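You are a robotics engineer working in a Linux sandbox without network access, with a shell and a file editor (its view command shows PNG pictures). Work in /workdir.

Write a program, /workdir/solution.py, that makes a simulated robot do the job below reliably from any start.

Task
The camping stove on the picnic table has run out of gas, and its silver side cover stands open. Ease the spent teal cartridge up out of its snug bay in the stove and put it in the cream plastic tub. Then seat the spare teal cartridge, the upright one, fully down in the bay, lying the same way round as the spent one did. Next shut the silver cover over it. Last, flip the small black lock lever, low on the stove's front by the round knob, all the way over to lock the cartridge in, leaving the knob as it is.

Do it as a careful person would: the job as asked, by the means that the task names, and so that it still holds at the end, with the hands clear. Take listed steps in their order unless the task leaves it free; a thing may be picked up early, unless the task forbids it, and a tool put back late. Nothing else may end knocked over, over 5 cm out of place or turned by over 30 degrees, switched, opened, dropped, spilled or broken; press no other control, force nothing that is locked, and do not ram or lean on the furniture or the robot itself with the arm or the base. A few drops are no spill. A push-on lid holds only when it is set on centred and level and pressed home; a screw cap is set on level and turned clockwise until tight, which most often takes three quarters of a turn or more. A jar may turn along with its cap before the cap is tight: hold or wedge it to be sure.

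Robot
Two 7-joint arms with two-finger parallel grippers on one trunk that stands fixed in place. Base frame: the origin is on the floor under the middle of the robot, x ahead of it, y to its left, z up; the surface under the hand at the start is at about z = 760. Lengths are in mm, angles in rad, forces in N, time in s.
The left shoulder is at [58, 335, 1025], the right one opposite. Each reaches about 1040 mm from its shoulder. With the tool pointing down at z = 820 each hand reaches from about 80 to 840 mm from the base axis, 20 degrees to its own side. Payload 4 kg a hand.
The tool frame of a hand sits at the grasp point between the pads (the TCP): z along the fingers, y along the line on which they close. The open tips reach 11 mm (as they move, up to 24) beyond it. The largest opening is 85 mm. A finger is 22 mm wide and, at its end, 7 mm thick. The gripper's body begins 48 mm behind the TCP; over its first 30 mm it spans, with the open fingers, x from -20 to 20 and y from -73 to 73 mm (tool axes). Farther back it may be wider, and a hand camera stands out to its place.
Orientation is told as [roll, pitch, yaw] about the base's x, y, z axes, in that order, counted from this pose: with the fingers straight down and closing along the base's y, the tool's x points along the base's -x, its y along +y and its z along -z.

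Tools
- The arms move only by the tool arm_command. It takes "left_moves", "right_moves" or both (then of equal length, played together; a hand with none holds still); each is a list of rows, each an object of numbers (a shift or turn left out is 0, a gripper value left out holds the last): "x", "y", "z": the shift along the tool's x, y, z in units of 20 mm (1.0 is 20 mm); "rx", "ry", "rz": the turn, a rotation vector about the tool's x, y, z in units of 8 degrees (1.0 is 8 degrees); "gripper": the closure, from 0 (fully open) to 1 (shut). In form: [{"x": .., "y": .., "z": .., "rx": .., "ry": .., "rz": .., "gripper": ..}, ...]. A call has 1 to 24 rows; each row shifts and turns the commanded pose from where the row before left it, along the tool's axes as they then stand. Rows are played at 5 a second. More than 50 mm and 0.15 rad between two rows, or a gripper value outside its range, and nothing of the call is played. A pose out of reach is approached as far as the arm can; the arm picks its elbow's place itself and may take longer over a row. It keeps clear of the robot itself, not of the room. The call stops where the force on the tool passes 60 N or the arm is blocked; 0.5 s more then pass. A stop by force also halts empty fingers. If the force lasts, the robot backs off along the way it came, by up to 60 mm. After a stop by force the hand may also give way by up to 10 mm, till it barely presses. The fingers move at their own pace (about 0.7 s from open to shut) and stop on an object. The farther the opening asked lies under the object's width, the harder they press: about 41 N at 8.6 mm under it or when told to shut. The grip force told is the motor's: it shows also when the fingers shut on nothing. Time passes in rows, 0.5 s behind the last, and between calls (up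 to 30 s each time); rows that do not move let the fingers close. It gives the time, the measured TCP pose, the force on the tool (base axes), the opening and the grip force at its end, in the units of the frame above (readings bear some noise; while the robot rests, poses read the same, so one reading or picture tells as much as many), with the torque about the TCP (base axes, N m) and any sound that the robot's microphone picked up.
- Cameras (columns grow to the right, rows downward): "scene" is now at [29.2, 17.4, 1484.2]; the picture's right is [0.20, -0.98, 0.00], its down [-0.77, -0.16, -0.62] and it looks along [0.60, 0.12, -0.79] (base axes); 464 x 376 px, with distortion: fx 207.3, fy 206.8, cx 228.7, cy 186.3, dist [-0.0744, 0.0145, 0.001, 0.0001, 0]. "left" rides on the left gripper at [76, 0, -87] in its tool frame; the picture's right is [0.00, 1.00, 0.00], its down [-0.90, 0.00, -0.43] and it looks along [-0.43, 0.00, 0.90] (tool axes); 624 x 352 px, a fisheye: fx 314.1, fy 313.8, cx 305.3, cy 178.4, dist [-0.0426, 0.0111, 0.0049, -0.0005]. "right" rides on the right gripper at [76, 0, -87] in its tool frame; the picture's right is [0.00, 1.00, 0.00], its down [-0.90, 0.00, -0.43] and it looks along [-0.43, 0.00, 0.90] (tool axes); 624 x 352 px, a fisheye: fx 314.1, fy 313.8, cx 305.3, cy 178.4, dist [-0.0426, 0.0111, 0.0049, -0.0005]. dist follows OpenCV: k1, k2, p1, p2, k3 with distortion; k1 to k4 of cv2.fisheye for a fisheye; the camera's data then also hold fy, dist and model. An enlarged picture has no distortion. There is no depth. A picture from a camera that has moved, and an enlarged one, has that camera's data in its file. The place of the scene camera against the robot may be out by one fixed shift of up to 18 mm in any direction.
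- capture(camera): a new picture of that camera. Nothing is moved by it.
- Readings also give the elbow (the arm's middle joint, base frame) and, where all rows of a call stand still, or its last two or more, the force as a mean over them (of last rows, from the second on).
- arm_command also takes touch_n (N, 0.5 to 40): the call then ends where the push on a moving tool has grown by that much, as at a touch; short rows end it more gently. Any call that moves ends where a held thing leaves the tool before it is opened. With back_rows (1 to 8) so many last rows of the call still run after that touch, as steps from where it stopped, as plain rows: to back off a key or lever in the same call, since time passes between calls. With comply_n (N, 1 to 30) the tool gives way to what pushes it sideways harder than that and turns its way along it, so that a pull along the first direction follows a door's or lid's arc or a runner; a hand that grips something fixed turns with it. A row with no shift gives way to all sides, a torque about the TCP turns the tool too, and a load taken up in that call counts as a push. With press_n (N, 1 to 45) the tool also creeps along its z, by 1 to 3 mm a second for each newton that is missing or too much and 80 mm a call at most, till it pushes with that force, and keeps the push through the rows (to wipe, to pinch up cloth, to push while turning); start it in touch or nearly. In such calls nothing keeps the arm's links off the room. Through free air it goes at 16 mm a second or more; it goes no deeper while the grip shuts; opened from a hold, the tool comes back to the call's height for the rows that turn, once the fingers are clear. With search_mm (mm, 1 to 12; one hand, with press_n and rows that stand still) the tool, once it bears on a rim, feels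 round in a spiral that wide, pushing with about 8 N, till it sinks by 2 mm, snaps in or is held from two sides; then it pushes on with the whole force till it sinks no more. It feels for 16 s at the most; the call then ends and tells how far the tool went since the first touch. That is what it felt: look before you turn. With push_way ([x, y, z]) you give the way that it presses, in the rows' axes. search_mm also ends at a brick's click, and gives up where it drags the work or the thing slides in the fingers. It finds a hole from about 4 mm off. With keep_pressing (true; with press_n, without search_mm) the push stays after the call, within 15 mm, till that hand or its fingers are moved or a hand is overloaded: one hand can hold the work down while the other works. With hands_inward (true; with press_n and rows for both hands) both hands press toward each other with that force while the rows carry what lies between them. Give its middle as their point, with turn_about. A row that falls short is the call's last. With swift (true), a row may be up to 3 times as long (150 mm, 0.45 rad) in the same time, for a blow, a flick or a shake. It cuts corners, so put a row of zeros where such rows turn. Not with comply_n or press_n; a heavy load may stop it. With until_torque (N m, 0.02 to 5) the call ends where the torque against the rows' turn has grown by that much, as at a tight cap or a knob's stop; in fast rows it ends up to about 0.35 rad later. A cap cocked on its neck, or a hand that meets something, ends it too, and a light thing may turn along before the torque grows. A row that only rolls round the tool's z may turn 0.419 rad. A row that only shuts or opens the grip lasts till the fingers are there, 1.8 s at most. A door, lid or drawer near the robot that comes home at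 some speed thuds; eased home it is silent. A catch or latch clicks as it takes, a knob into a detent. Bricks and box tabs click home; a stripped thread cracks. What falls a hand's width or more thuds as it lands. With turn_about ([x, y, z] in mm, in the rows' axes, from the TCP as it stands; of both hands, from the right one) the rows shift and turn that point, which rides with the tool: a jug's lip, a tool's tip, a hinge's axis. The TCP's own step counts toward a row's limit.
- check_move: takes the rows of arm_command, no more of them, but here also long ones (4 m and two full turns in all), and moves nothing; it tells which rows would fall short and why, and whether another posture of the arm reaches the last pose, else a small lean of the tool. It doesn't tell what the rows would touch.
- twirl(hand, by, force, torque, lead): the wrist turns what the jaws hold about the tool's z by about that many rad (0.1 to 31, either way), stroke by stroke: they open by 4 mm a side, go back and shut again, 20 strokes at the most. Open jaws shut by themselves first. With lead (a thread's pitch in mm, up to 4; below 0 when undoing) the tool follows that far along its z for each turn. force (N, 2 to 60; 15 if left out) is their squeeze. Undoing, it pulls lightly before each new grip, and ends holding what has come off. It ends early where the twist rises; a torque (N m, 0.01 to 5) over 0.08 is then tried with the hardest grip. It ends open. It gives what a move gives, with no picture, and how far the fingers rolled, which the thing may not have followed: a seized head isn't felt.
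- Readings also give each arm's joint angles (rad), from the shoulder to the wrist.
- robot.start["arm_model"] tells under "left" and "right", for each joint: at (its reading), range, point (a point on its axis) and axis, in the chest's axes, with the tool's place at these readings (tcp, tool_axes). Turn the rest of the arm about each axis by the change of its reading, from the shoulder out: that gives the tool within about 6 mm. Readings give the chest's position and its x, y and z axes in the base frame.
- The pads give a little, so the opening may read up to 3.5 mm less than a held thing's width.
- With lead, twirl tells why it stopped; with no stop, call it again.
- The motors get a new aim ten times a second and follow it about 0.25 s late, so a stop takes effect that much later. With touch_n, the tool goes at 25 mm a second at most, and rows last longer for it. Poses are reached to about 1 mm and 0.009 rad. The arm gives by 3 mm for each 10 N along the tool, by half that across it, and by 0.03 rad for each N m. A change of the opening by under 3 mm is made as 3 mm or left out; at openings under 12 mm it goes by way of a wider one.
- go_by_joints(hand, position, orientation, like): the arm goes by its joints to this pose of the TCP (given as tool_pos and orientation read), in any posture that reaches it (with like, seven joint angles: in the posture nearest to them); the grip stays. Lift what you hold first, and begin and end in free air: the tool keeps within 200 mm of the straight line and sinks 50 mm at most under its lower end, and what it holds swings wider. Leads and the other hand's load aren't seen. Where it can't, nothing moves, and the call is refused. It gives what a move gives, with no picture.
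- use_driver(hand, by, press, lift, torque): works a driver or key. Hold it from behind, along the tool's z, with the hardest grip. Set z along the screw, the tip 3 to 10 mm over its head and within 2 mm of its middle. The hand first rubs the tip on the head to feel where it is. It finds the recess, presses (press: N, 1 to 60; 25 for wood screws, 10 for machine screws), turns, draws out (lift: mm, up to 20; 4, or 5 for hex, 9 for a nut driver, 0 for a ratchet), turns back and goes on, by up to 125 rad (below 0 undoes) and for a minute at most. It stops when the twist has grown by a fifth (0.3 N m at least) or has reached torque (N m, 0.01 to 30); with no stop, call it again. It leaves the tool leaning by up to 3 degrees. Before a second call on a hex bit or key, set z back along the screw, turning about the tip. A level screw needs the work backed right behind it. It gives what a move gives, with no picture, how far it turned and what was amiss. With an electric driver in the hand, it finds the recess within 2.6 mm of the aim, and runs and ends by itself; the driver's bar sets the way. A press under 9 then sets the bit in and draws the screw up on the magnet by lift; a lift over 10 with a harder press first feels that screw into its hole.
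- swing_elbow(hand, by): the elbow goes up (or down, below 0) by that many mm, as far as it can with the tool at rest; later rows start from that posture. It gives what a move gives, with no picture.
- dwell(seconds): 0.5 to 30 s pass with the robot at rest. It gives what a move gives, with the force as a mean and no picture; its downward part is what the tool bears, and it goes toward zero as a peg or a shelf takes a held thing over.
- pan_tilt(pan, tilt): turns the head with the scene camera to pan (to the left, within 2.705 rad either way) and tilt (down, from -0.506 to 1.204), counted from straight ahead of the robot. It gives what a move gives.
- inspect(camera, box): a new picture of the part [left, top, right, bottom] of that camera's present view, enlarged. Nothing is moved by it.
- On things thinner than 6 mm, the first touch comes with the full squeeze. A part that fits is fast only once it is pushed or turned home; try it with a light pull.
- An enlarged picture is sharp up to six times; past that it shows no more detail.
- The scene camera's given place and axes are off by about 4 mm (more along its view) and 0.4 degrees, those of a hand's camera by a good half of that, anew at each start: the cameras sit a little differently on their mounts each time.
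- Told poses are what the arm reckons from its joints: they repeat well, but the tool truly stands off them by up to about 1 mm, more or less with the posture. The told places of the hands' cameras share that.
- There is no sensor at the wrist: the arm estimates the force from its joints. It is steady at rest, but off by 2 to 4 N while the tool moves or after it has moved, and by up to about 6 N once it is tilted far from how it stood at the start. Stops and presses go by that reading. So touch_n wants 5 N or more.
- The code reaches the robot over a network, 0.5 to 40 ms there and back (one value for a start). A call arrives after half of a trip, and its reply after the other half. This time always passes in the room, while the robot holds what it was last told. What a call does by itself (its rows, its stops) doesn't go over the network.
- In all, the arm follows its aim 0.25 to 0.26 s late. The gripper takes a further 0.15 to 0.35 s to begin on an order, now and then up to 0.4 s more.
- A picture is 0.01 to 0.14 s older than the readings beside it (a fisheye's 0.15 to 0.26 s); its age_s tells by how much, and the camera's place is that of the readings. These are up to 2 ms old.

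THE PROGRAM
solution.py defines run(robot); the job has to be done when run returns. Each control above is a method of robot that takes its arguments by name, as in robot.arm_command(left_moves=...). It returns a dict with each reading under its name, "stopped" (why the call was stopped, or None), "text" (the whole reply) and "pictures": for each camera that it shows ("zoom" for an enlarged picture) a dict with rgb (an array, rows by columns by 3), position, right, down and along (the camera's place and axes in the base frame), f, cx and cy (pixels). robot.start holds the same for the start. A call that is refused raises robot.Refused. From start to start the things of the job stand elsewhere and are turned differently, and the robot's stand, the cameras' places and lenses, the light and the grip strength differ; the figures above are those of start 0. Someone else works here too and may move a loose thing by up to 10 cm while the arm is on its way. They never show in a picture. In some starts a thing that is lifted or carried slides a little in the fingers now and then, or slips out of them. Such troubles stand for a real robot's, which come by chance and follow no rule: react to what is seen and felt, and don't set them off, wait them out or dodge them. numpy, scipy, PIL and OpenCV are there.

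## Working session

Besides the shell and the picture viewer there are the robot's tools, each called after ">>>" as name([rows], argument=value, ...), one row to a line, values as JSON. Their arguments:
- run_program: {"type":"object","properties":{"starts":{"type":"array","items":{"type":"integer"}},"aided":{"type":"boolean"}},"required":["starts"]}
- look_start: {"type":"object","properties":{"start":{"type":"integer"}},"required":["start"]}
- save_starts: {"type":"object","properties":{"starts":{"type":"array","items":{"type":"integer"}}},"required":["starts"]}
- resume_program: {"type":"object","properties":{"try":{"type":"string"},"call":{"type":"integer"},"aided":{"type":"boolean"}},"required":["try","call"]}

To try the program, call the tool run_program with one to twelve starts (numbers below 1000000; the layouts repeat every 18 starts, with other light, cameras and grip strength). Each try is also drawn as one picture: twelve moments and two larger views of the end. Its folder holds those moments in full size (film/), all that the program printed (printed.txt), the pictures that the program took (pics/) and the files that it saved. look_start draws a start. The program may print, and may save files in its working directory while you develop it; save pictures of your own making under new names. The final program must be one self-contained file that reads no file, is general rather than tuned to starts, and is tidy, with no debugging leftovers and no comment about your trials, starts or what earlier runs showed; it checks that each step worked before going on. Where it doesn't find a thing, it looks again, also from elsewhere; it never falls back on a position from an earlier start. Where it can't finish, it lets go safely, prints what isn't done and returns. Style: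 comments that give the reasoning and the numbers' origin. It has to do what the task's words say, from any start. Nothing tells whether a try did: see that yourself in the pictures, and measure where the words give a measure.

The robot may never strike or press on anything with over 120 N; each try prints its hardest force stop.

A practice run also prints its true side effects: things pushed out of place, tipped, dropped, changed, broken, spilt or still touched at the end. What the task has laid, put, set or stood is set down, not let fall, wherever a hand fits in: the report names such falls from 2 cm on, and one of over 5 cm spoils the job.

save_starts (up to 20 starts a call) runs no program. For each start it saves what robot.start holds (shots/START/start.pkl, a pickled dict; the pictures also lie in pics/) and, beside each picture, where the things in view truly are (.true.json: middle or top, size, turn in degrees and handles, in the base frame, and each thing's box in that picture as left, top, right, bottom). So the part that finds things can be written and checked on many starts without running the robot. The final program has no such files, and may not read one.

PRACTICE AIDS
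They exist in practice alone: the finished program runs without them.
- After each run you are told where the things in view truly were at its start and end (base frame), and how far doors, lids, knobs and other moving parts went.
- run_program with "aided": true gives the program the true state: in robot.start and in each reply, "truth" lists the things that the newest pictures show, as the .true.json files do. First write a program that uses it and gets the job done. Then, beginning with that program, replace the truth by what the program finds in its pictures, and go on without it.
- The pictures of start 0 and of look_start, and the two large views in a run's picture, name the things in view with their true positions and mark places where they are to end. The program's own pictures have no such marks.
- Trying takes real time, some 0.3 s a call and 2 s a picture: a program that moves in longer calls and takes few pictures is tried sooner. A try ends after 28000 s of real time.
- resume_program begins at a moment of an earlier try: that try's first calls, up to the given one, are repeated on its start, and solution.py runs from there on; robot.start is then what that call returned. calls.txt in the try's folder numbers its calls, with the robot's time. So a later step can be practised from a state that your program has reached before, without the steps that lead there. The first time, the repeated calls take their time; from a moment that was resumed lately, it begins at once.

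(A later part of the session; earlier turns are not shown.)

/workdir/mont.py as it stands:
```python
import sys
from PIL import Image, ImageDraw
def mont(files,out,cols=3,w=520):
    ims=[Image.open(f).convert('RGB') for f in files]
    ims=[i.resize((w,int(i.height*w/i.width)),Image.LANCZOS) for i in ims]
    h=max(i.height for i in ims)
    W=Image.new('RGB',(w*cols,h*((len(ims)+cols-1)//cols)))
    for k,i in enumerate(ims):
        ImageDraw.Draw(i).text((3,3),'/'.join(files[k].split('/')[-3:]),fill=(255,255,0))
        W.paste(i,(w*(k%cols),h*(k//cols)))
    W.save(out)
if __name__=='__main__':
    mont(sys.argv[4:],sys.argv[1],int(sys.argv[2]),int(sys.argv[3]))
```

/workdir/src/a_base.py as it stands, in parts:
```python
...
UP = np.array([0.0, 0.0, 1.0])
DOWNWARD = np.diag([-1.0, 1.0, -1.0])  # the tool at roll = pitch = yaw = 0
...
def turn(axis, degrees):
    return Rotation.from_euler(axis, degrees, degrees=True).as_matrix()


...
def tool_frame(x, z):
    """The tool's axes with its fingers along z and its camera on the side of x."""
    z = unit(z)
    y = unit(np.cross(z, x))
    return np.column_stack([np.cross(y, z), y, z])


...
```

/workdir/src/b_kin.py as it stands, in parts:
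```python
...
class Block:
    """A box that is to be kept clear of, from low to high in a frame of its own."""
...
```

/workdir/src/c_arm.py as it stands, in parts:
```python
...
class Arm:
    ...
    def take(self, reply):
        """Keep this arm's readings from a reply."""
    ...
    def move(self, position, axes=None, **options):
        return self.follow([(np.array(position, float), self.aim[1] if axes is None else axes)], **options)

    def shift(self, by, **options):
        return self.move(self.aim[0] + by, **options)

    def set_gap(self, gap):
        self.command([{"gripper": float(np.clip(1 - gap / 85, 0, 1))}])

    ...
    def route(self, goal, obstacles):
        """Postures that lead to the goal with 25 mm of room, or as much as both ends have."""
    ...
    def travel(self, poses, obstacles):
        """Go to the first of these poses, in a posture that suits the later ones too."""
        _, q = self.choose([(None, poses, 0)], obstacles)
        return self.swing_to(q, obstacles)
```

>>> run_program(starts=[1], aided=true)

```text
start 1: the program ran to its end; ended at 112 s after 69 calls; force stops 0; side effects: none; picture: runs/008_start1/film.png
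truly, at the start (base frame, mm): butane cartridge middle [504.0, -141.0, 809.0], turned -90.0 degrees; mixing tub middle [446.0, 455.0, 823.0], turned -119.0 degrees; butane cartridge middle [692.0, 353.0, 851.0], turned -128.0 degrees; cartridge bay top [507.0, -136.0, 776.0], turned -90.0 degrees; cartridge cover middle [508.0, -225.0, 847.0], turned to 115.0 degrees (shut 0.0, open 115.0); cartridge lock lever middle [339.0, -97.0, 802.0], turned to 0.0 degrees (shut 0.0, open 50.0); stove knob middle [344.0, -143.0, 816.0], turned to 0.0 degrees (shut 0.0, open 160.0); butane stove middle [493.0, -16.0, 807.0], turned -90.0 degrees; cartridge clamp middle [622.0, -136.0, 816.0], slid to 0.0 (shut 0.0, open 43.0)
truly, at the end (base frame, mm): butane cartridge middle [454.0, 426.0, 855.0], turned -30.0 degrees; mixing tub middle [446.0, 455.0, 823.0], turned -119.0 degrees; butane cartridge middle [509.0, -131.0, 809.0], turned 90.0 degrees; cartridge bay top [507.0, -136.0, 776.0], turned -90.0 degrees; cartridge cover middle [508.0, -225.0, 847.0], turned to 115.0 degrees (shut 0.0, open 115.0); stove knob middle [344.0, -143.0, 816.0], turned to 0.0 degrees (shut 0.0, open 160.0); cartridge clamp middle [622.0, -136.0, 816.0], slid to 0.1 (shut 0.0, open 43.0); butane stove middle [493.0, -16.0, 807.0], turned -90.0 degrees; pot lid middle [775.0, 85.0, 927.0], turned -135.0 degrees; camp pot middle [775.0, 85.0, 835.0], turned -45.0 degrees
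truly, parts that move: cartridge cover turns from 0 (shut) to 115 (open) degrees: 115 at the start, 115 to 115 on the way, 115 at the end; cartridge lock lever turns from 0 (shut) to 50 (open) degrees: 0 at the start, 0 to 0.1 on the way, 0.1 at the end; stove knob turns from 0 (shut) to 160 (open) degrees: 0 at the start, 0 to 0 on the way, 0 at the end; cartridge clamp slides from 0 (shut) to 43 (open) mm: 0 at the start, 0 to 0.1 on the way, 0.1 at the end
.5, 0.5, 1.4, -0.2, 1.3, -0.2] like [0.7, 0.5, 0.5, 1.4, -0.2, 1.3, -0.2]
  #     TRUE car[507, -140, 894] y91 t88
  # 80.8 arm_c r [510.6, -140.0, 918.0] [-0.0, 0.0, -3.14] F [-1.4, 0.3, 0.9] gap 80.3 0.1 J [0.7, 0.6, 0.5, 1.6, -0.3, 1.1, -0.2] 
  # 83.4 arm_c r [510.8, -139.2, 917.7] [-0.0, 0.0, 3.14] F [-1.5, -1.3, 2.5] gap 63.3 28.1 J [0.7, 0.6, 0.5, 1.6, -0.3, 1.1, -0.2] 
  #     TRUE car[508, -139, 893] y92 t88
  # 85.1 arm_c l [461.5, -137.2, 898.8] [-0.68, -0.66, 0.46] F [-1.9, -0.6, -0.6] gap 85.1 0.0 J [0.5, 0.9, -1.0, 2.0, 2.1, 1.2, 0.3] 
  #     TRUE car[503, -139, 883] y110 t69
  # 86.6 arm_c l [412.6, -112.0, 941.2] [-0.68, -0.66, 0.46] F [-1.3, -0.5, -0.7] gap 85.1 0.1 J [0.5, 0.8, -1.1, 2.1, 1.9, 1.2, 0.3] 
  # 90.0 go_by l [462.5, 316.8, 1021.0] [-1.3, -0.69, 2.44] F [-1.0, -2.3, 1.7] gap 85.1 0.0 J [0.7, 0.6, -0.1, 2.1, 1.2, 1.6, -0.5] like [0.7, 0.6, -0.1, 2.1, 1.2, 1.6, -0.5]
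  # 96.7 go_by l [400.0, 400.0, 1150.4] [0.0, 0.0, -0.0] F [0.0, -1.1, -0.2] gap 85.1 0.0 J [1.0, 0.3, 1.6, 1.5, -0.3, 1.7, -2.6] like [1.0, 0.3, 1.6, 1.5, -0.3, 1.7, -2.6]
  # 99.4 arm_c r [510.6, -137.5, 850.4] [-0.0, 0.0, 3.14] F [-0.1, 0.7, 0.2] gap 58.8 25.6 J [0.7, 0.7, 0.4, 1.7, -0.3, 0.9, -0.1] 
  #     TRUE car[507, -137, 818] y96 t84
  # 100.8 arm_c r [512.1, -136.5, 854.0] [-0.01, 0.01, 3.14] F [-1.8, -0.9, 9.1] gap 43.3 13.7 J [0.7, 0.6, 0.4, 1.7, -0.3, 0.9, -0.1]  stopped in row 4 (right hand): the force on the tool changed by as much as was asked; the commanded pose now lies on the row's line, as far along as t
  #     TRUE car[509, -136, 809] y90 t90
  # 104.3 arm_c r [512.3, -136.1, 852.8] [-0.0, 0.0, 3.14] F [-1.0, 0.6, -0.1] gap 75.8 0.2 J [0.7, 0.7, 0.4, 1.6, -0.3, 0.9, -0.1] 
  #     TRUE car[509, -131, 809] y90 t90
  # 105.0 arm_c r [510.5, -138.1, 887.9] [-0.0, 0.0, 3.14] F [-0.1, -0.4, 1.3] gap 75.8 0.1 J [0.7, 0.6, 0.4, 1.6, -0.3, 1.0, -0.2] 
  # 106.6 arm_c r [510.8, -137.6, 887.7] [-0.0, 0.0, 3.14] F [-1.0, 0.3, 0.4] gap 0.0 20.5 J [0.7, 0.6, 0.4, 1.6, -0.3, 1.0, -0.2] 
  # 108.9 arm_c r [511.4, -137.0, 864.7] [-0.0, 0.01, 3.14] F [0.1, 0.2, 5.9] gap 0.0 20.4 J [0.7, 0.6, 0.4, 1.6, -0.3, 0.9, -0.1] 
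  #     TRUE car[509, -131, 808] y90 t90
  # 110.0 arm_c r [468.4, -136.6, 952.8] [-0.0, 0.01, 3.14] F [-0.9, 1.1, 0.8] gap 0.0 21.0 J [0.7, 0.4, 0.4, 1.6, -0.2, 1.1, -0.2] 
  #     TRUE car[509, -131, 809] y90 t90
  # 111.6 arm_c r [468.5, -136.6, 952.5] [0.0, 0.0, 3.14] F [-0.6, 0.3, 0.3] gap 84.7 0.0 J [0.7, 0.4, 0.4, 1.6, -0.2, 1.1, -0.2]
```

```bash
cd /workdir; D=$(ls -d runs/* | tail -1); sed -n 12,52p $D/printed.txt | cut -c1-200
```

```text
  #     TRUE car[504, -141, 894] y-90 t90
phi 30
  # 27.2 go_by l [480.9, 300.9, 929.7] [0.52, -0.75, 0.32] F [0.1, -1.5, 1.6] gap 85.1 0.1 J [0.2, 0.6, -0.6, 2.0, 1.2, 1.4, 1.0] like [0.2, 0.6, -0.7, 2.0, 1.2, 1.4, 1.0]
  #     TRUE car[504, -141, 893] y-90 t90
  # 30.0 go_by l [407.7, -114.2, 939.9] [-0.69, -0.66, 0.46] F [-1.3, -0.3, -1.3] gap 85.1 0.0 J [0.5, 0.8, -1.1, 2.1, 1.9, 1.3, 0.3] like [0.4, 0.8, -1.2, 2.1, 1.9, 1.3, 0.3]
  # 32.0 arm_c l [458.1, -138.7, 896.6] [-0.68, -0.66, 0.46] F [-1.7, -1.0, -0.5] gap 85.1 0.0 J [0.5, 0.9, -1.0, 2.0, 2.1, 1.2, 0.3] 
  # 33.6 arm_c l [458.4, -138.8, 896.8] [-0.68, -0.66, 0.46] F [-1.6, -0.9, -0.4] gap 65.9 28.5 J [0.5, 0.9, -1.0, 2.0, 2.1, 1.2, 0.3] 
  # 34.8 arm_c r [507.9, -141.1, 920.4] [-0.0, 0.0, 3.14] F [0.1, -0.3, 0.2] gap 80.3 0.1 J [0.9, 0.6, 0.9, 1.6, -0.5, 1.1, 0.1] 
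  #     TRUE car[503, -144, 887] y-97 t80
  # 36.3 arm_c r [507.9, -141.3, 1010.4] [-0.0, 0.01, -3.14] F [-0.5, 0.0, -0.5] gap 80.3 0.1 J [0.9, 0.5, 0.9, 1.4, -0.4, 1.4, -0.0] 
  # 39.1 go_by r [449.5, -480.2, 1099.7] [-0.0, 0.0, 2.62] F [0.0, -0.6, 0.4] gap 80.3 0.1 J [0.1, 0.3, 0.7, 1.4, -0.2, 1.5, 0.0] like [0.1, 0.3, 0.7, 1.4, -0.2, 1.5, 0.0]
  # 40.5 arm_c l [458.8, -138.8, 966.7] [-0.68, -0.66, 0.46] F [-1.4, -0.6, -4.9] gap 65.5 28.3 J [0.4, 0.8, -1.1, 1.9, 1.9, 1.2, 0.5] 
  #     TRUE car[503, -144, 958] y-97 t80
az -75
  # 45.3 go_by l [490.2, 56.9, 1125.5] [-0.61, 0.42, 0.86] F [-0.7, 0.3, -4.7] gap 65.5 28.5 J [-0.7, 0.8, -1.8, 1.6, 0.7, 1.0, 1.0] like [-0.7, 0.8, -1.8, 1.6, 0.7, 1.0, 1.0]
  #     TRUE car[513, 49, 1086] y-68 t31
  # 48.2 go_by l [445.1, 459.8, 1051.5] [-0.0, 0.79, 1.83] F [0.0, -0.4, -4.6] gap 65.5 29.0 J [-1.5, 1.0, -1.6, 1.5, 0.3, 1.4, 1.3] like [-1.5, 1.1, -1.6, 1.5, 0.3, 1.4, 1.3]
  #     TRUE car[448, 449, 1006] y-25 t11
  # 49.0 arm_c l [444.3, 458.9, 1051.7] [-0.0, 0.79, 1.83] F [-0.3, -0.4, -4.4] gap 65.5 28.6 J [-1.5, 1.0, -1.6, 1.5, 0.3, 1.4, 1.3] 
  #     TRUE car[447, 449, 1007] y-25 t11
  # 51.0 arm_c l [444.3, 458.4, 915.8] [0.01, 0.78, 1.84] F [0.2, 0.7, -3.2] gap 65.5 28.9 J [-1.5, 1.2, -1.5, 1.7, 0.5, 1.2, 1.4] 
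  #     TRUE car[446, 448, 871] y-25 t11
  # 52.9 arm_c l [444.5, 458.5, 904.7] [0.01, 0.78, 1.84] F [-0.6, 0.3, -3.4] gap 65.5 28.4 J [-1.5, 1.2, -1.4, 1.7, 0.5, 1.2, 1.4]  stopped in row 7 (left hand): the force on the tool changed by as m
  #     TRUE car[447, 448, 860] y-25 t11
  # 54.1 arm_c l [444.5, 458.6, 904.7] [0.01, 0.78, 1.84] F [-0.6, 0.3, -0.1] gap 85.1 0.0 J [-1.5, 1.2, -1.4, 1.7, 0.5, 1.2, 1.4] 
  #     TRUE car[452, 425, 856] y-30 t1
  # 55.6 arm_c l [431.5, 506.4, 954.9] [0.0, 0.78, 1.84] F [-0.2, 0.1, -0.5] gap 85.1 0.0 J [-1.5, 1.2, -1.5, 1.6, 0.4, 1.3, 1.4] 
  #     TRUE car[454, 426, 855] y-30 t0
  # 56.6 arm_c l [431.1, 506.5, 1014.1] [0.0, 0.78, 1.84] F [0.1, -0.9, -0.6] gap 85.1 0.1 J [-1.5, 1.1, -1.6, 1.5, 0.3, 1.4, 1.4] 
-60
  # 58.1 go_by l [474.0, 465.0, 1015.0] [0.22, 0.75, 2.14] F [-0.7, 0.4, -1.1] gap 85.1 0.0 J [-1.4, 1.0, -1.5, 1.5, 0.3, 1.3, 1.2] like [-1.4, 1.0, -1.5, 1.5, 0.3, 1.3, 1.2]
  # 60.0 go_by l [662.3, 405.4, 954.1] [0.0, 0.78, 2.1] F [-0.2, -0.1, -1.1] gap 85.1 0.2 J [-1.0, 1.1, -1.2, 1.3, 0.3, 1.0, 1.2] like [-1.0, 1.1, -1.2, 1.3, 0.3, 1.0, 1.2]
  # 60.7 arm_c l [660.6, 405.3, 953.2] [-0.01, 0.79, 2.09] F [0.1, -0.5, -1.3] gap 85.1 0.1 J [-1.0, 1.1, -1.2, 1.3, 0.3, 0.9, 1.2] 
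  # 62.3 arm_c l [689.8, 356.2, 896.8] [-0.0, 0.79, 2.09] F [-0.2, 0.0, -1.0] gap 85.1 0.0 J [-0.9, 1.2, -1.2, 1.4, 0.3, 0.8, 1.1] 
  #     TRUE sto[493, -16, 807] y-90 t0
  # 64.2 arm_c l [689.7, 357.1, 896.9] [-0.0, 0.79, 2.1] F [0.5, 0.1, -1.5] gap 65.5 28.4 J [-0.9, 1.2, -1.2, 1.4, 0.3, 0.8, 1.1] 
  # 65.3 arm_c l [689.5, 356.5, 927.6] [-0.0, 0.79, 2.09] F [-0.5, 0.2, -4.9] gap 65.5 28.6 J [-0.9, 1.1, -1.2, 1.3, 0.3, 0.9, 1.1] 
  #     TRUE car[692, 352, 882] y-128 t0
  # 66.8 arm_c l [688.3, 356.8, 1037.9] [-0.0, 0.79, 2.09] F [-0.2, 0.3, -4.1] gap 65.5 28.8 J [-0.9, 1.0, -1.2, 1.2, 0.2, 1.1, 1.1] 
  #     TRUE car[690, 353, 992] y-128 t0
phi 30
```

```bash
cd /workdir; D=runs/008_start1; sed -n 53,64p $D/printed.txt | cut -c1-200; ls $D/pics/*.png | xargs -n1 basename | tr '\n' ' '; python3 mont.py v/a.png 4 400 $(ls $D/pics/*.png | grep -v -e 000_ -e scene)
```

```text
  # 69.6 go_by l [619.2, 213.9, 1008.5] [-0.3, 0.17, 1.58] F [-0.2, 0.9, -3.1] gap 65.5 28.4 J [-0.5, 0.8, -1.3, 1.4, 0.9, 1.2, 0.7] like [-0.5, 0.8, -1.3, 1.5, 0.9, 1.2, 0.7]
  #     TRUE car[629, 237, 970] y-157 t38 sto[493, -16, 807] y-90 t0
  # 72.1 go_by l [585.9, 67.6, 1113.3] [-0.83, -0.29, 1.27] F [-0.7, -0.9, -2.5] gap 65.5 28.5 J [-0.2, 0.6, -1.4, 1.7, 1.5, 1.2, 0.4] like [-0.2, 0.6, -1.4, 1.7, 1.5, 1.3, 0.4]
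  #     TRUE car[621, 93, 1099] y163 t75
  # 74.5 go_by l [460.7, -137.3, 936.8] [-0.68, -0.66, 0.46] F [-1.1, -0.6, -3.2] gap 65.5 28.7 J [0.4, 0.9, -1.1, 2.0, 2.0, 1.2, 0.4] like [0.4, 0.9, -1.1, 2.0, 2.0, 1.2, 0.4]
  #     TRUE car[507, -140, 933] y90 t90
  # 75.8 arm_c l [461.1, -137.2, 898.1] [-0.68, -0.66, 0.47] F [-0.8, -0.1, -2.9] gap 65.5 28.9 J [0.5, 0.9, -1.0, 2.0, 2.1, 1.2, 0.3] 
  #     TRUE car[507, -140, 894] y91 t89
  # 78.8 go_by r [511.7, -139.9, 998.7] [0.0, -0.0, -3.14] F [-0.3, -0.1, 0.1] gap 80.3 0.0 J [0.7, 0.5, 0.5, 1.4, -0.2, 1.3, -0.2] like [0.7, 0.5, 0.5, 1.4, -0.2, 1.3, -0.2]
  #     TRUE car[507, -140, 894] y91 t88
  # 80.8 arm_c r [510.6, -140.0, 918.0] [-0.0, 0.0, -3.14] F [-1.4, 0.3, 0.9] gap 80.3 0.1 J [0.7, 0.6, 0.5, 1.6, -0.3, 1.1, -0.2] 
  # 83.4 arm_c r [510.8, -139.2, 917.7] [-0.0, 0.0, 3.14] F [-1.5, -1.3, 2.5] gap 63.3 28.1 J [0.7, 0.6, 0.5, 1.6, -0.3, 1.1, -0.2] 
000_left.png 000_right.png 000_scene.png 002_scene.png 004_right.png 007_right.png 015_right.png 019_left.png 025_left.png 032_left.png 033_scene.png 037_left.png 041_left.png 043_scene.png 046_left.png 050_left.png 054_left.png 061_left.png 063_right.png 073_right.png 084_right.png 
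```

View /workdir/v/a.png

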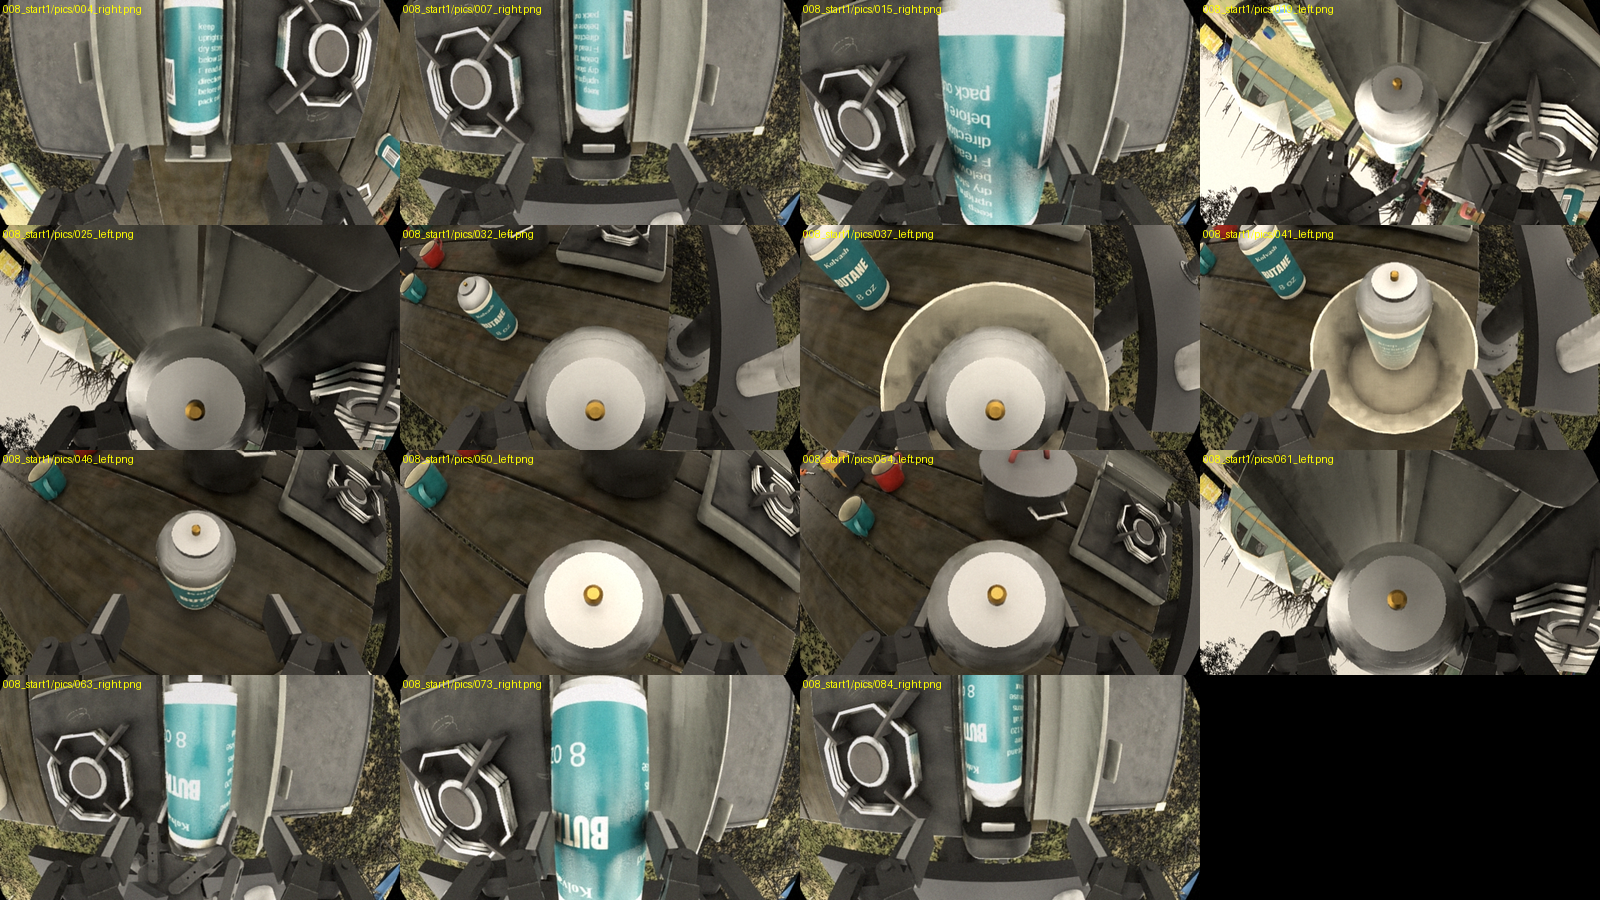

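```bash
cd /workdir
cat > src/z_log.py <<'E'


# ---- development only ----
import builtins, warnings
warnings.simplefilter('ignore')
_f = open('log.txt', 'w')
def note(*a): builtins.print(*a, file=_f, flush=True)
def print(*a): builtins.print(*a); note(*a)
class _Log:
    def __init__(s, r): s._r = r; s.start = r.start; s.Refused = r.Refused; s.last = r.start; s.rd = r.start; s._seen = set(); s.n = 0
    def __getattr__(s, n):
        f = getattr(s._r, n)
        def g(**k):
            try: L = f(**k)
            except s._r.Refused as e:
                note('  #', n, 'REFUSED', e); raise
            s.last = L; s.n += 1
            if 'left_tool_pos' in L:
                s.rd = L
                known = ('time', 'left_', 'right_', 'left j', 'right j', 'chest', 'head')
                extra = [l.split('hand):')[-1][:70] for l in L['text'].split('\n') if not l.startswith(known)]
                for h in ('left', 'right'):
                    if k.get('hand') == h or h + '_moves' in k:
                        note(f'  #{s.n}', L['time'], n[:3], h[0], *L[h + '_tool_pos'], 'o', *np.round(np.degrees(L[h + '_orientation'])).astype(int), 'F', *L[h + '_wrist_force'], 'gap', L[h + '_finger_gap'], int(L[h + '_finger_force']), *extra)
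            else: note(f'  #{s.n}', n, k.get('camera'))
            if 'truth' in L:
                now = {}
                for t in L['truth']:
                    if t['name'] in ('butane cartridge', 'mixing tub', 'butane stove'):
                        d = t['name'][7:10] + str([int(v) for v in t['centre']]) + f" y{t['yaw']:.0f} t{t['tilt']}"
                        e = ''
                        for h in ('left', 'right'):
                            A = Rotation.from_euler('xyz', s.rd[h + '_orientation']).as_matrix() @ DOWNWARD
                            v = (np.array(t['centre']) - s.rd[h + '_tool_pos']) @ A
                            if np.linalg.norm(v) < 80 and 50 < s.rd[h + '_finger_gap'] < 70: e += f' in {h[0]}{np.round(v).astype(int).tolist()}'
                        now[d] = e
                new = [a + now[a] for a in now if a not in s._seen]
                if new: note('  #     TRUE', *new)
                s._seen |= set(now)
            return L
        return g
_run = run
def run(robot):
    np.set_printoptions(precision=2, suppress=True, linewidth=170)
    _run(_Log(robot))
E
cat src/a_base.py src/b_kin.py src/c_arm.py proto2.py src/z_log.py > solution.py
```

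```text
(no output)
```

>>> run_program(starts=[0,2,3,4,5,6], aided=true)

```text
start 0: the program ran to its end; ended at 107 s after 68 calls; force stops 0; side effects: none; picture: runs/009_start0/film.png
truly, at the start (base frame, mm): butane cartridge middle [554.0, -49.0, 809.0], turned -90.0 degrees; mixing tub middle [573.0, 467.0, 823.0], turned 89.0 degrees; butane cartridge middle [770.0, 422.0, 851.0], turned -70.0 degrees; cartridge cover middle [558.0, -133.0, 847.0], turned to 115.0 degrees (shut 0.0, open 115.0); cartridge lock lever middle [389.0, -5.0, 802.0], turned to 0.0 degrees (shut 0.0, open 50.0); stove knob middle [394.0, -51.0, 816.0], turned to 0.0 degrees (shut 0.0, open 160.0); butane stove middle [543.0, 76.0, 807.0], turned -90.0 degrees; cartridge clamp middle [672.0, -44.0, 816.0], slid to 0.0 (shut 0.0, open 43.0)
truly, at the end (base frame, mm): butane cartridge middle [572.0, 467.0, 855.0], turned 21.0 degrees; mixing tub middle [573.0, 467.0, 823.0], turned 89.0 degrees; butane cartridge middle [558.0, -47.0, 809.0], turned 90.0 degrees; cartridge bay top [557.0, -44.0, 776.0], turned -90.0 degrees; cartridge cover middle [558.0, -133.0, 847.0], turned to 115.0 degrees (shut 0.0, open 115.0); stove knob middle [394.0, -51.0, 816.0], turned to 0.0 degrees (shut 0.0, open 160.0); cartridge clamp middle [672.0, -44.0, 816.0], slid to 0.1 (shut 0.0, open 43.0); butane stove middle [543.0, 76.0, 807.0], turned -90.0 degrees; pot lid middle [825.0, 177.0, 927.0], turned -135.0 degrees; camp pot middle [825.0, 177.0, 835.0], turned -45.0 degrees
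truly, parts that move: cartridge cover turns from 0 (shut) to 115 (open) degrees: 115 at the start, 115 to 115 on the way, 115 at the end; cartridge lock lever turns from 0 (shut) to 50 (open) degrees: 0 at the start, 0 to 0.1 on the way, 0.1 at the end; stove knob turns from 0 (shut) to 160 (open) degrees: 0 at the start, 0 to 0 on the way, 0 at the end; cartridge clamp slides from 0 (shut) to 43 (open) mm: 0 at the start, 0 to 0.1 on the way, 0.1 at the end
phi 15
az -45
-45
phi 15

start 2: the program ran to its end; ended at 99 s after 65 calls; force stops 0; side effects: cartridge is still touched; picture: runs/009_start2/film.png
truly, at the start (base frame, mm): butane cartridge middle [519.0, -191.0, 809.0], turned -90.0 degrees; mixing tub middle [553.0, 364.0, 823.0], turned 125.0 degrees; butane cartridge middle [748.0, 236.0, 851.0], turned 99.0 degrees; cartridge bay top [522.0, -186.0, 776.0], turned -90.0 degrees; cartridge cover middle [523.0, -275.0, 847.0], turned to 115.0 degrees (shut 0.0, open 115.0); cartridge lock lever middle [354.0, -147.0, 802.0], turned to 0.0 degrees (shut 0.0, open 50.0); stove knob middle [359.0, -193.0, 816.0], turned to 0.0 degrees (shut 0.0, open 160.0); butane stove middle [508.0, -66.0, 807.0], turned -90.0 degrees; cartridge clamp middle [637.0, -186.0, 816.0], slid to 0.0 (shut 0.0, open 43.0); pot lid middle [790.0, 35.0, 927.0], turned -135.0 degrees
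truly, at the end (base frame, mm): butane cartridge middle [553.0, 363.0, 855.0], turned 6.0 degrees; mixing tub middle [553.0, 364.0, 823.0], turned 125.0 degrees; butane cartridge middle [534.0, -196.0, 832.0], turned 139.0 degrees; cartridge bay top [522.0, -186.0, 776.0], turned -90.0 degrees; cartridge cover middle [523.0, -274.0, 847.0], turned to 115.0 degrees (shut 0.0, open 115.0); cartridge clamp middle [637.0, -186.0, 816.0], slid to -0.0 (shut 0.0, open 43.0); butane stove middle [508.0, -66.0, 807.0], turned -90.0 degrees; stove knob middle [359.0, -193.0, 816.0], turned to 0.0 degrees (shut 0.0, open 160.0); pot lid middle [790.0, 35.0, 927.0], turned -135.0 degrees; camp pot middle [790.0, 35.0, 835.0], turned -45.0 degrees; tote lid middle [595.0, -480.0, 601.0], turned -90.0 degrees
truly, parts that move: cartridge cover turns from 0 (shut) to 115 (open) degrees: 115 at the start, 115 to 115 on the way, 115 at the end; cartridge lock lever turns from 0 (shut) to 50 (open) degrees: 0 at the start, 0 to 0.1 on the way, 0.1 at the end; stove knob turns from 0 (shut) to 160 (open) degrees: 0 at the start, 0 to 0 on the way, 0 at the end; cartridge clamp slides from 0 (shut) to 43 (open) mm: 0 at the start, 0 to 0.2 on the way, -0 at the end
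phi 30
az -45
-45
phi 45
NOTDONE lost

start 3: the program ran to its end; ended at 22 s after 13 calls; force stops 0; side effects: cartridge is still touched; picture: runs/009_start3/film.png
truly, at the start (base frame, mm): butane cartridge middle [454.0, -194.0, 809.0], turned -90.0 degrees; mixing tub middle [500.0, 493.0, 823.0], turned -138.0 degrees; butane cartridge middle [670.0, 304.0, 851.0], turned -38.0 degrees; cartridge bay top [457.0, -189.0, 776.0], turned -90.0 degrees; cartridge cover middle [458.0, -278.0, 847.0], turned to 115.0 degrees (shut 0.0, open 115.0); cartridge lock lever middle [289.0, -150.0, 802.0], turned to 0.0 degrees (shut 0.0, open 50.0); stove knob middle [294.0, -196.0, 816.0], turned to 0.0 degrees (shut 0.0, open 160.0); cartridge clamp middle [572.0, -189.0, 816.0], slid to 0.0 (shut 0.0, open 43.0); butane stove middle [443.0, -69.0, 807.0], turned -90.0 degrees; pot lid middle [725.0, 32.0, 927.0], turned -135.0 degrees
truly, at the end (base frame, mm): butane cartridge middle [454.0, -194.0, 894.0], turned -90.0 degrees; mixing tub middle [500.0, 493.0, 823.0], turned -138.0 degrees; butane cartridge middle [670.0, 304.0, 851.0], turned -38.0 degrees; cartridge bay top [457.0, -189.0, 776.0], turned -90.0 degrees; cartridge cover middle [458.0, -278.0, 847.0], turned to 115.0 degrees (shut 0.0, open 115.0); cartridge lock lever middle [289.0, -150.0, 802.0], turned to 0.1 degrees (shut 0.0, open 50.0); cartridge clamp middle [572.0, -189.0, 816.0], slid to 0.1 (shut 0.0, open 43.0); butane stove middle [443.0, -69.0, 807.0], turned -90.0 degrees; stove knob middle [294.0, -196.0, 816.0], turned to 0.0 degrees (shut 0.0, open 160.0); pot lid middle [725.0, 32.0, 927.0], turned -135.0 degrees; camp pot middle [725.0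, 32.0, 835.0], turned -45.0 degrees
truly, parts that move: cartridge cover turns from 0 (shut) to 115 (open) degrees: 115 at the start, 115 to 115 on the way, 115 at the end; cartridge lock lever turns from 0 (shut) to 50 (open) degrees: 0 at the start, 0 to 0.1 on the way, 0.1 at the end; stove knob turns from 0 (shut) to 160 (open) degrees: 0 at the start, 0 to 0 on the way, 0 at the end; cartridge clamp slides from 0 (shut) to 43 (open) mm: 0 at the start, 0 to 0.1 on the way, 0.1 at the end
phi 30
NOTDONE the left arm finds no free way there

start 4: the program ran to its end; ended at 24 s after 15 calls; force stops 0; side effects: cartridge is still touched; picture: runs/009_start4/film.png
truly, at the start (base frame, mm): butane cartridge middle [554.0, -127.0, 809.0], turned -90.0 degrees; mixing tub middle [543.0, 408.0, 823.0], turned -110.0 degrees; butane cartridge middle [749.0, 302.0, 851.0], turned 18.0 degrees; cartridge bay top [557.0, -122.0, 776.0], turned -90.0 degrees; cartridge cover middle [558.0, -211.0, 847.0], turned to 115.0 degrees (shut 0.0, open 115.0); cartridge lock lever middle [389.0, -83.0, 802.0], turned to 0.0 degrees (shut 0.0, open 50.0); stove knob middle [394.0, -129.0, 816.0], turned to 0.0 degrees (shut 0.0, open 160.0); butane stove middle [543.0, -2.0, 807.0], turned -90.0 degrees; cartridge clamp middle [672.0, -122.0, 816.0], slid to 0.0 (shut 0.0, open 43.0); pot lid middle [825.0, 99.0, 927.0], turned -135.0 degrees
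truly, at the end (base frame, mm): butane cartridge middle [555.0, -123.0, 809.0], turned -90.0 degrees; mixing tub middle [543.0, 408.0, 823.0], turned -110.0 degrees; butane cartridge middle [749.0, 302.0, 851.0], turned 18.0 degrees; cartridge bay top [557.0, -122.0, 776.0], turned -90.0 degrees; cartridge cover middle [558.0, -211.0, 847.0], turned to 115.0 degrees (shut 0.0, open 115.0); cartridge lock lever middle [389.0, -83.0, 802.0], turned to 0.1 degrees (shut 0.0, open 50.0); cartridge clamp middle [672.0, -122.0, 816.0], slid to 0.1 (shut 0.0, open 43.0); butane stove middle [543.0, -2.0, 807.0], turned -90.0 degrees; stove knob middle [394.0, -129.0, 816.0], turned to 0.0 degrees (shut 0.0, open 160.0); pot lid middle [825.0, 99.0, 927.0], turned -135.0 degrees; camp pot middle [825.0, 99.0, 835.0], turned -45.0 degrees; tote lid middle [595.0, -480.0, 601.0], turned -90.0 degrees
truly, parts that move: cartridge cover turns from 0 (shut) to 115 (open) degrees: 115 at the start, 115 to 115 on the way, 115 at the end; cartridge lock lever turns from 0 (shut) to 50 (open) degrees: 0 at the start, 0 to 0.1 on the way, 0.1 at the end; stove knob turns from 0 (shut) to 160 (open) degrees: 0 at the start, 0 to 0 on the way, 0 at the end; cartridge clamp slides from 0 (shut) to 43 (open) mm: 0 at the start, 0 to 0.1 on the way, 0.1 at the end
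NOTDONE lost

start 5: the program ran to its end; ended at 24 s after 15 calls; force stops 0; side effects: none; picture: runs/009_start5/film.png
truly, at the start (base frame, mm): butane cartridge middle [504.0, -122.0, 809.0], turned -90.0 degrees; mixing tub middle [492.0, 395.0, 823.0], turned -6.0 degrees; butane cartridge middle [712.0, 370.0, 851.0], turned -10.0 degrees; cartridge bay top [507.0, -117.0, 776.0], turned -90.0 degrees; cartridge cover middle [508.0, -206.0, 847.0], turned to 115.0 degrees (shut 0.0, open 115.0); cartridge lock lever middle [339.0, -78.0, 802.0], turned to 0.0 degrees (shut 0.0, open 50.0); stove knob middle [344.0, -124.0, 816.0], turned to 0.0 degrees (shut 0.0, open 160.0); butane stove middle [493.0, 3.0, 807.0], turned -90.0 degrees; cartridge clamp middle [622.0, -117.0, 816.0], slid to 0.0 (shut 0.0, open 43.0); pot lid middle [775.0, 104.0, 927.0], turned -135.0 degrees
truly, at the end (base frame, mm): butane cartridge middle [502.0, -122.0, 809.0], turned -90.0 degrees; mixing tub middle [492.0, 395.0, 823.0], turned -6.0 degrees; butane cartridge middle [712.0, 370.0, 851.0], turned -10.0 degrees; cartridge bay top [507.0, -117.0, 776.0], turned -90.0 degrees; cartridge cover middle [508.0, -206.0, 847.0], turned to 115.0 degrees (shut 0.0, open 115.0); cartridge lock lever middle [339.0, -78.0, 802.0], turned to 0.1 degrees (shut 0.0, open 50.0); cartridge clamp middle [622.0, -117.0, 816.0], slid to 0.1 (shut 0.0, open 43.0); butane stove middle [493.0, 3.0, 807.0], turned -90.0 degrees; stove knob middle [344.0, -124.0, 816.0], turned to 0.0 degrees (shut 0.0, open 160.0); pot lid middle [775.0, 104.0, 927.0], turned -135.0 degrees; camp pot middle [775.0, 104.0, 835.0], turned -45.0 degrees; tote lid middle [545.0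, -480.0, 601.0], turned -90.0 degrees
truly, parts that move: cartridge cover turns from 0 (shut) to 115 (open) degrees: 115 at the start, 115 to 115 on the way, 115 at the end; cartridge lock lever turns from 0 (shut) to 50 (open) degrees: 0 at the start, 0 to 0.1 on the way, 0.1 at the end; stove knob turns from 0 (shut) to 160 (open) degrees: 0 at the start, 0 to 0 on the way, 0 at the end; cartridge clamp slides from 0 (shut) to 43 (open) mm: 0 at the start, 0 to 0.1 on the way, 0.1 at the end
NOTDONE lost

start 6: the program ran to its end; ended at 110 s after 68 calls; force stops 0; side effects: none; picture: runs/009_start6/film.png
truly, at the start (base frame, mm): butane cartridge middle [504.0, -127.0, 809.0], turned -90.0 degrees; mixing tub middle [433.0, 353.0, 823.0], turned 52.0 degrees; butane cartridge middle [702.0, 325.0, 851.0], turned 94.0 degrees; cartridge bay top [507.0, -122.0, 776.0], turned -90.0 degrees; cartridge cover middle [508.0, -211.0, 847.0], turned to 115.0 degrees (shut 0.0, open 115.0); cartridge lock lever middle [339.0, -83.0, 802.0], turned to 0.0 degrees (shut 0.0, open 50.0); stove knob middle [344.0, -129.0, 816.0], turned to 0.0 degrees (shut 0.0, open 160.0); cartridge clamp middle [622.0, -122.0, 816.0], slid to 0.0 (shut 0.0, open 43.0); butane stove middle [493.0, -2.0, 807.0], turned -90.0 degrees
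truly, at the end (base frame, mm): butane cartridge middle [433.0, 353.0, 855.0], turned -39.0 degrees; mixing tub middle [433.0, 353.0, 823.0], turned 52.0 degrees; butane cartridge middle [507.0, -122.0, 809.0], turned 90.0 degrees; cartridge bay top [507.0, -122.0, 776.0], turned -90.0 degrees; cartridge cover middle [508.0, -211.0, 847.0], turned to 115.0 degrees (shut 0.0, open 115.0); stove knob middle [344.0, -129.0, 816.0], turned to 0.0 degrees (shut 0.0, open 160.0); cartridge clamp middle [622.0, -122.0, 816.0], slid to 0.1 (shut 0.0, open 43.0); butane stove middle [493.0, -2.0, 807.0], turned -90.0 degrees; pot lid middle [775.0, 99.0, 927.0], turned -135.0 degrees; camp pot middle [775.0, 99.0, 835.0], turned -45.0 degrees
truly, parts that move: cartridge cover turns from 0 (shut) to 115 (open) degrees: 115 at the start, 115 to 115 on the way, 115 at the end; cartridge lock lever turns from 0 (shut) to 50 (open) degrees: 0 at the start, 0 to 0.1 on the way, 0.1 at the end; stove knob turns from 0 (shut) to 160 (open) degrees: 0 at the start, 0 to 0 on the way, 0 at the end; cartridge clamp slides from 0 (shut) to 43 (open) mm: 0 at the start, 0 to 0.1 on the way, 0.1 at the end
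phi 30
az -90
-60
phi 30
```

```bash
cd /workdir; for D in $(ls -d runs/* | tail -6); do echo; echo "== $D"; grep -o -e 't[0-9]* in [lr]\[[^]]*\]\( in r\[[^]]*\]\)\?' -e 'held thing.*' -e 'NOTDONE.*' -e 'heard.*' -e 'phi.*' $D/log.txt | uniq | tr '\n' ';' | sed 's/, /,/g; s/ in / /g'; grep -m1 -o 'gap 6.*' $D/log.txt; done
```

```text
== runs/009_start0
t90 r[-4,-1,26];t90 r[-4,0,26];phi 15;t90 l[-31,1,35] r[-4,-1,26];t90 l[-31,1,35];t90 l[-31,0,35];t90 l[-31,1,36];t35 l[-30,0,36];t0 l[-30,1,35];t0 l[-31,0,36];t1 l[-31,0,35];t0 l[-31,0,35];t0 l[-31,0,36];t0 l[-31,0,37];phi 15;t83 l[-31,0,37];t90 l[-31,0,37];t91 l[-31,0,37];t91 l[-31,0,36];t91 r[-3,0,25];gap 62.4 41

== runs/009_start2
t90 r[-5,0,27];phi 30;t90 r[-5,0,27];t90 l[-30,0,35];t90 l[-29,-1,35];t38 l[-28,-1,35];t1 l[-28,0,35];t1 l[-29,0,36];t0 l[-29,0,35];t0 l[-45,0,56];t0 l[-46,1,57];phi 45;t39 l[-30,1,68];t87 l[-30,1,68];t76 l[-29,0,69];t75 l[-28,1,69];t74 l[-27,0,70] r[-5,1,26];held thing left the tool; the commanded pose is now the measured ;NOTDONE lost;gap 61.9 24

== runs/009_start3
t90 r[-4,0,26];t90 r[-4,0,27];phi 30;NOTDONE the left arm finds no free way there;gap 61.9 23

== runs/009_start4
held thing left the tool; the commanded pose is now the measured ;NOTDONE lost;gap 62.0 21

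== runs/009_start5
held thing left the tool; the commanded pose is now the measured ;NOTDONE lost;gap 62.0 25

== runs/009_start6
t90 r[-4,0,26];phi 30;t90 r[-3,1,26];t90 l[-30,-1,35];t90 l[-29,-1,36];t36 l[-29,0,35];t1 l[-29,0,36];t1 l[-28,0,35];t1 l[-29,0,35];t0 l[-30,0,35];t0 l[-29,0,36];t0 l[-30,0,35];phi 30;t71 l[-30,0,36];t90 l[-31,-1,36];t91 l[-31,-1,36];t90 l[-32,-1,36];t90 l[-32,-1,36] r[-4,0,24];t90 r[-4,1,24];t90 r[-4,0,24];t90 r[-5,0,24];gap 62.3 41
```

```bash
cd /workdir; for s in 4 5; do echo == $s; tail -n 10 runs/009_start$s/log.txt; done; echo == 2; grep -A9 '^-45' runs/009_start2/log.txt | head -3; grep -B6 -A4 'in l\[-45' runs/009_start2/log.txt; tail -12 runs/009_start2/log.txt
```

```text
== 4
  #9 17.8 arm r 557.8 -126.5 835.3 o 0 0 180 F -0.5 -1.3 -2.8 gap 78.5 0
  #10 19.4 arm r 557.6 -126.8 835.3 o 0 0 180 F 0.5 -0.8 -1.8 gap 62.0 21
  #11 21.0 arm r 560.3 -126.5 864.3 o 0 0 180 F 1.1 -0.8 11.8 gap 14.9 8  the held thing left the tool; the commanded pose is now the measured 
  #     TRUE car[555, -126, 809] y-90 t90
  #12 capture scene
  #     TRUE car[555, -125, 809] y-90 t90
  #     TRUE car[555, -123, 809] y-90 t90
  #14 capture scene
  #15 capture right
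NOTDONE lost
== 5
  #7 15.1 arm r 468.8 -117.6 958.7 o 0 0 -180 F -0.1 -0.2 -1.8 gap 78.4 0
  #8 16.4 arm r 508.1 -123.1 845.0 o 0 0 180 F -0.8 0.5 -0.1 gap 78.0 0
  #9 17.5 arm r 507.5 -122.7 835.5 o 0 0 180 F -0.4 0.1 -0.4 gap 78.0 0
  #10 19.4 arm r 507.5 -122.6 835.7 o 0 0 180 F -0.4 -0.1 -0.2 gap 62.0 25
  #11 21.3 arm r 507.8 -122.8 865.8 o 0 0 180 F 0.8 -0.1 1.0 gap 6.8 4  the held thing left the tool; the commanded pose is now the measured 
  #     TRUE car[502, -122, 809] y-90 t90
  #12 capture scene
  #14 capture scene
  #15 capture right
NOTDONE lost
== 2
-45
  #38 57.6 go_ l 680.4 432.1 1112.4 o -31 54 119 F -0.7 2.1 -3.3 gap 85.1 0
  #39 59.5 go_ l 705.2 278.5 954.0 o 0 45 135 F 0.5 1.0 -3.1 gap 85.1 0
  #40 capture left
  #41 60.2 arm l 705.0 279.0 954.2 o 0 45 135 F 0.4 0.9 -3.0 gap 85.1 0
  #42 61.8 arm l 744.6 239.1 896.7 o 0 45 135 F 0.2 2.0 -3.1 gap 85.1 0
  #43 capture left
  #44 64.0 arm l 744.8 239.6 896.9 o 0 45 135 F 0.0 1.8 -3.2 gap 66.1 24
  #45 65.1 arm l 744.5 239.4 925.8 o 0 45 135 F 0.2 1.1 -6.7 gap 66.1 24
  #     TRUE car[750, 234, 854] y96 t0 in l[-45, 0, 56]
  #46 66.6 arm l 745.2 239.1 1037.2 o 0 45 135 F 1.1 1.1 -7.7 gap 66.1 25
  #     TRUE car[750, 233, 965] y96 t0 in l[-46, 1, 57]
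  #47 capture left
phi 45
  #     TRUE car[545, -207, 876] y-11 t74 in l[-27, 0, 70] in r[-5, 1, 26]
  #57 83.9 arm l 475.4 -186.1 898.3 o -55 -30 36 F -0.5 1.4 -3.3 gap 84.8 0  the held thing left the tool; the commanded pose is now the measured 
  #     TRUE car[534, -196, 832] y138 t113
  #58 86.2 arm l 424.8 -151.6 932.6 o -55 -30 36 F 0.6 0.3 -4.3 gap 84.8 0
  #59 88.8 go_ l 596.2 133.9 1127.7 o -81 -14 110 F -0.2 -0.1 -1.5 gap 84.8 0
  #60 92.4 go_ l 426.4 438.9 1123.6 o -37 49 -129 F 0.2 -1.9 0.5 gap 84.8 0
  #61 96.0 go_ l 399.7 399.9 1149.7 o 0 0 0 F 0.5 -0.5 -0.6 gap 84.8 0
  #     TRUE car[534, -196, 832] y139 t113
  #62 capture scene
  #64 capture scene
  #65 capture right
NOTDONE lost
```

```bash
cd /workdir
cat > proto3.py <<'E'
def things(reply):
    T={}
    for t in reply['truth']:
        n=t['name']
        if n=='butane cartridge': n+='_up' if t['tilt']<45 else '_lying'
        T.setdefault(n,[]).append(np.array(t.get('centre',[0,0,0])))
    return T
def run(robot):
    L,R=Arm(robot,'left'),Arm(robot,'right')
    T=things(robot.start)
    c=T['butane cartridge_lying'][0]
    far=[Block([250,-900,600],[2000,900,760])]
    n=np.array([-1.,0,0]); F=tool_frame(-n,-UP)
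    R.travel([(c+[15,5,170],F),(c+26*UP,F)],far); robot.capture(camera='right')
    for k in range(4):
        R.set_gap(80)
        g=c+[0,3,26]
        R.move(g+[0,0,10],F); R.shift(-20*UP,speed=12,touch_n=6); z=R.position[2]
        R.shift(5.5*UP); R.set_gap(0)
        out=f'try {k} touch {z} gap {R.gap} F {R.force}'
        R.shift(22*UP,speed=25)
        if R.gap>50: R.move(c+[0,3,34]+turn('y',15)@[-91,0,26]+[91,0,0],turn('y',15)@F,speed=25)
        out+=f' -> {R.position-c} gap {R.gap}'
        if R.gap>50:
            R.take(robot.dwell(seconds=4)); out+=f' later {R.gap}'
            if k==3: robot.capture(camera='right')
        if R.gap>50:
            R.move(g+[0,0,15],F,speed=30); R.move(g+[0,0,1],speed=20)
        else: R.shift(15*UP)
        print(out)
E
cat src/a_base.py src/b_kin.py src/c_arm.py proto3.py src/z_log.py > solution.py
```

```text
(no output)
```

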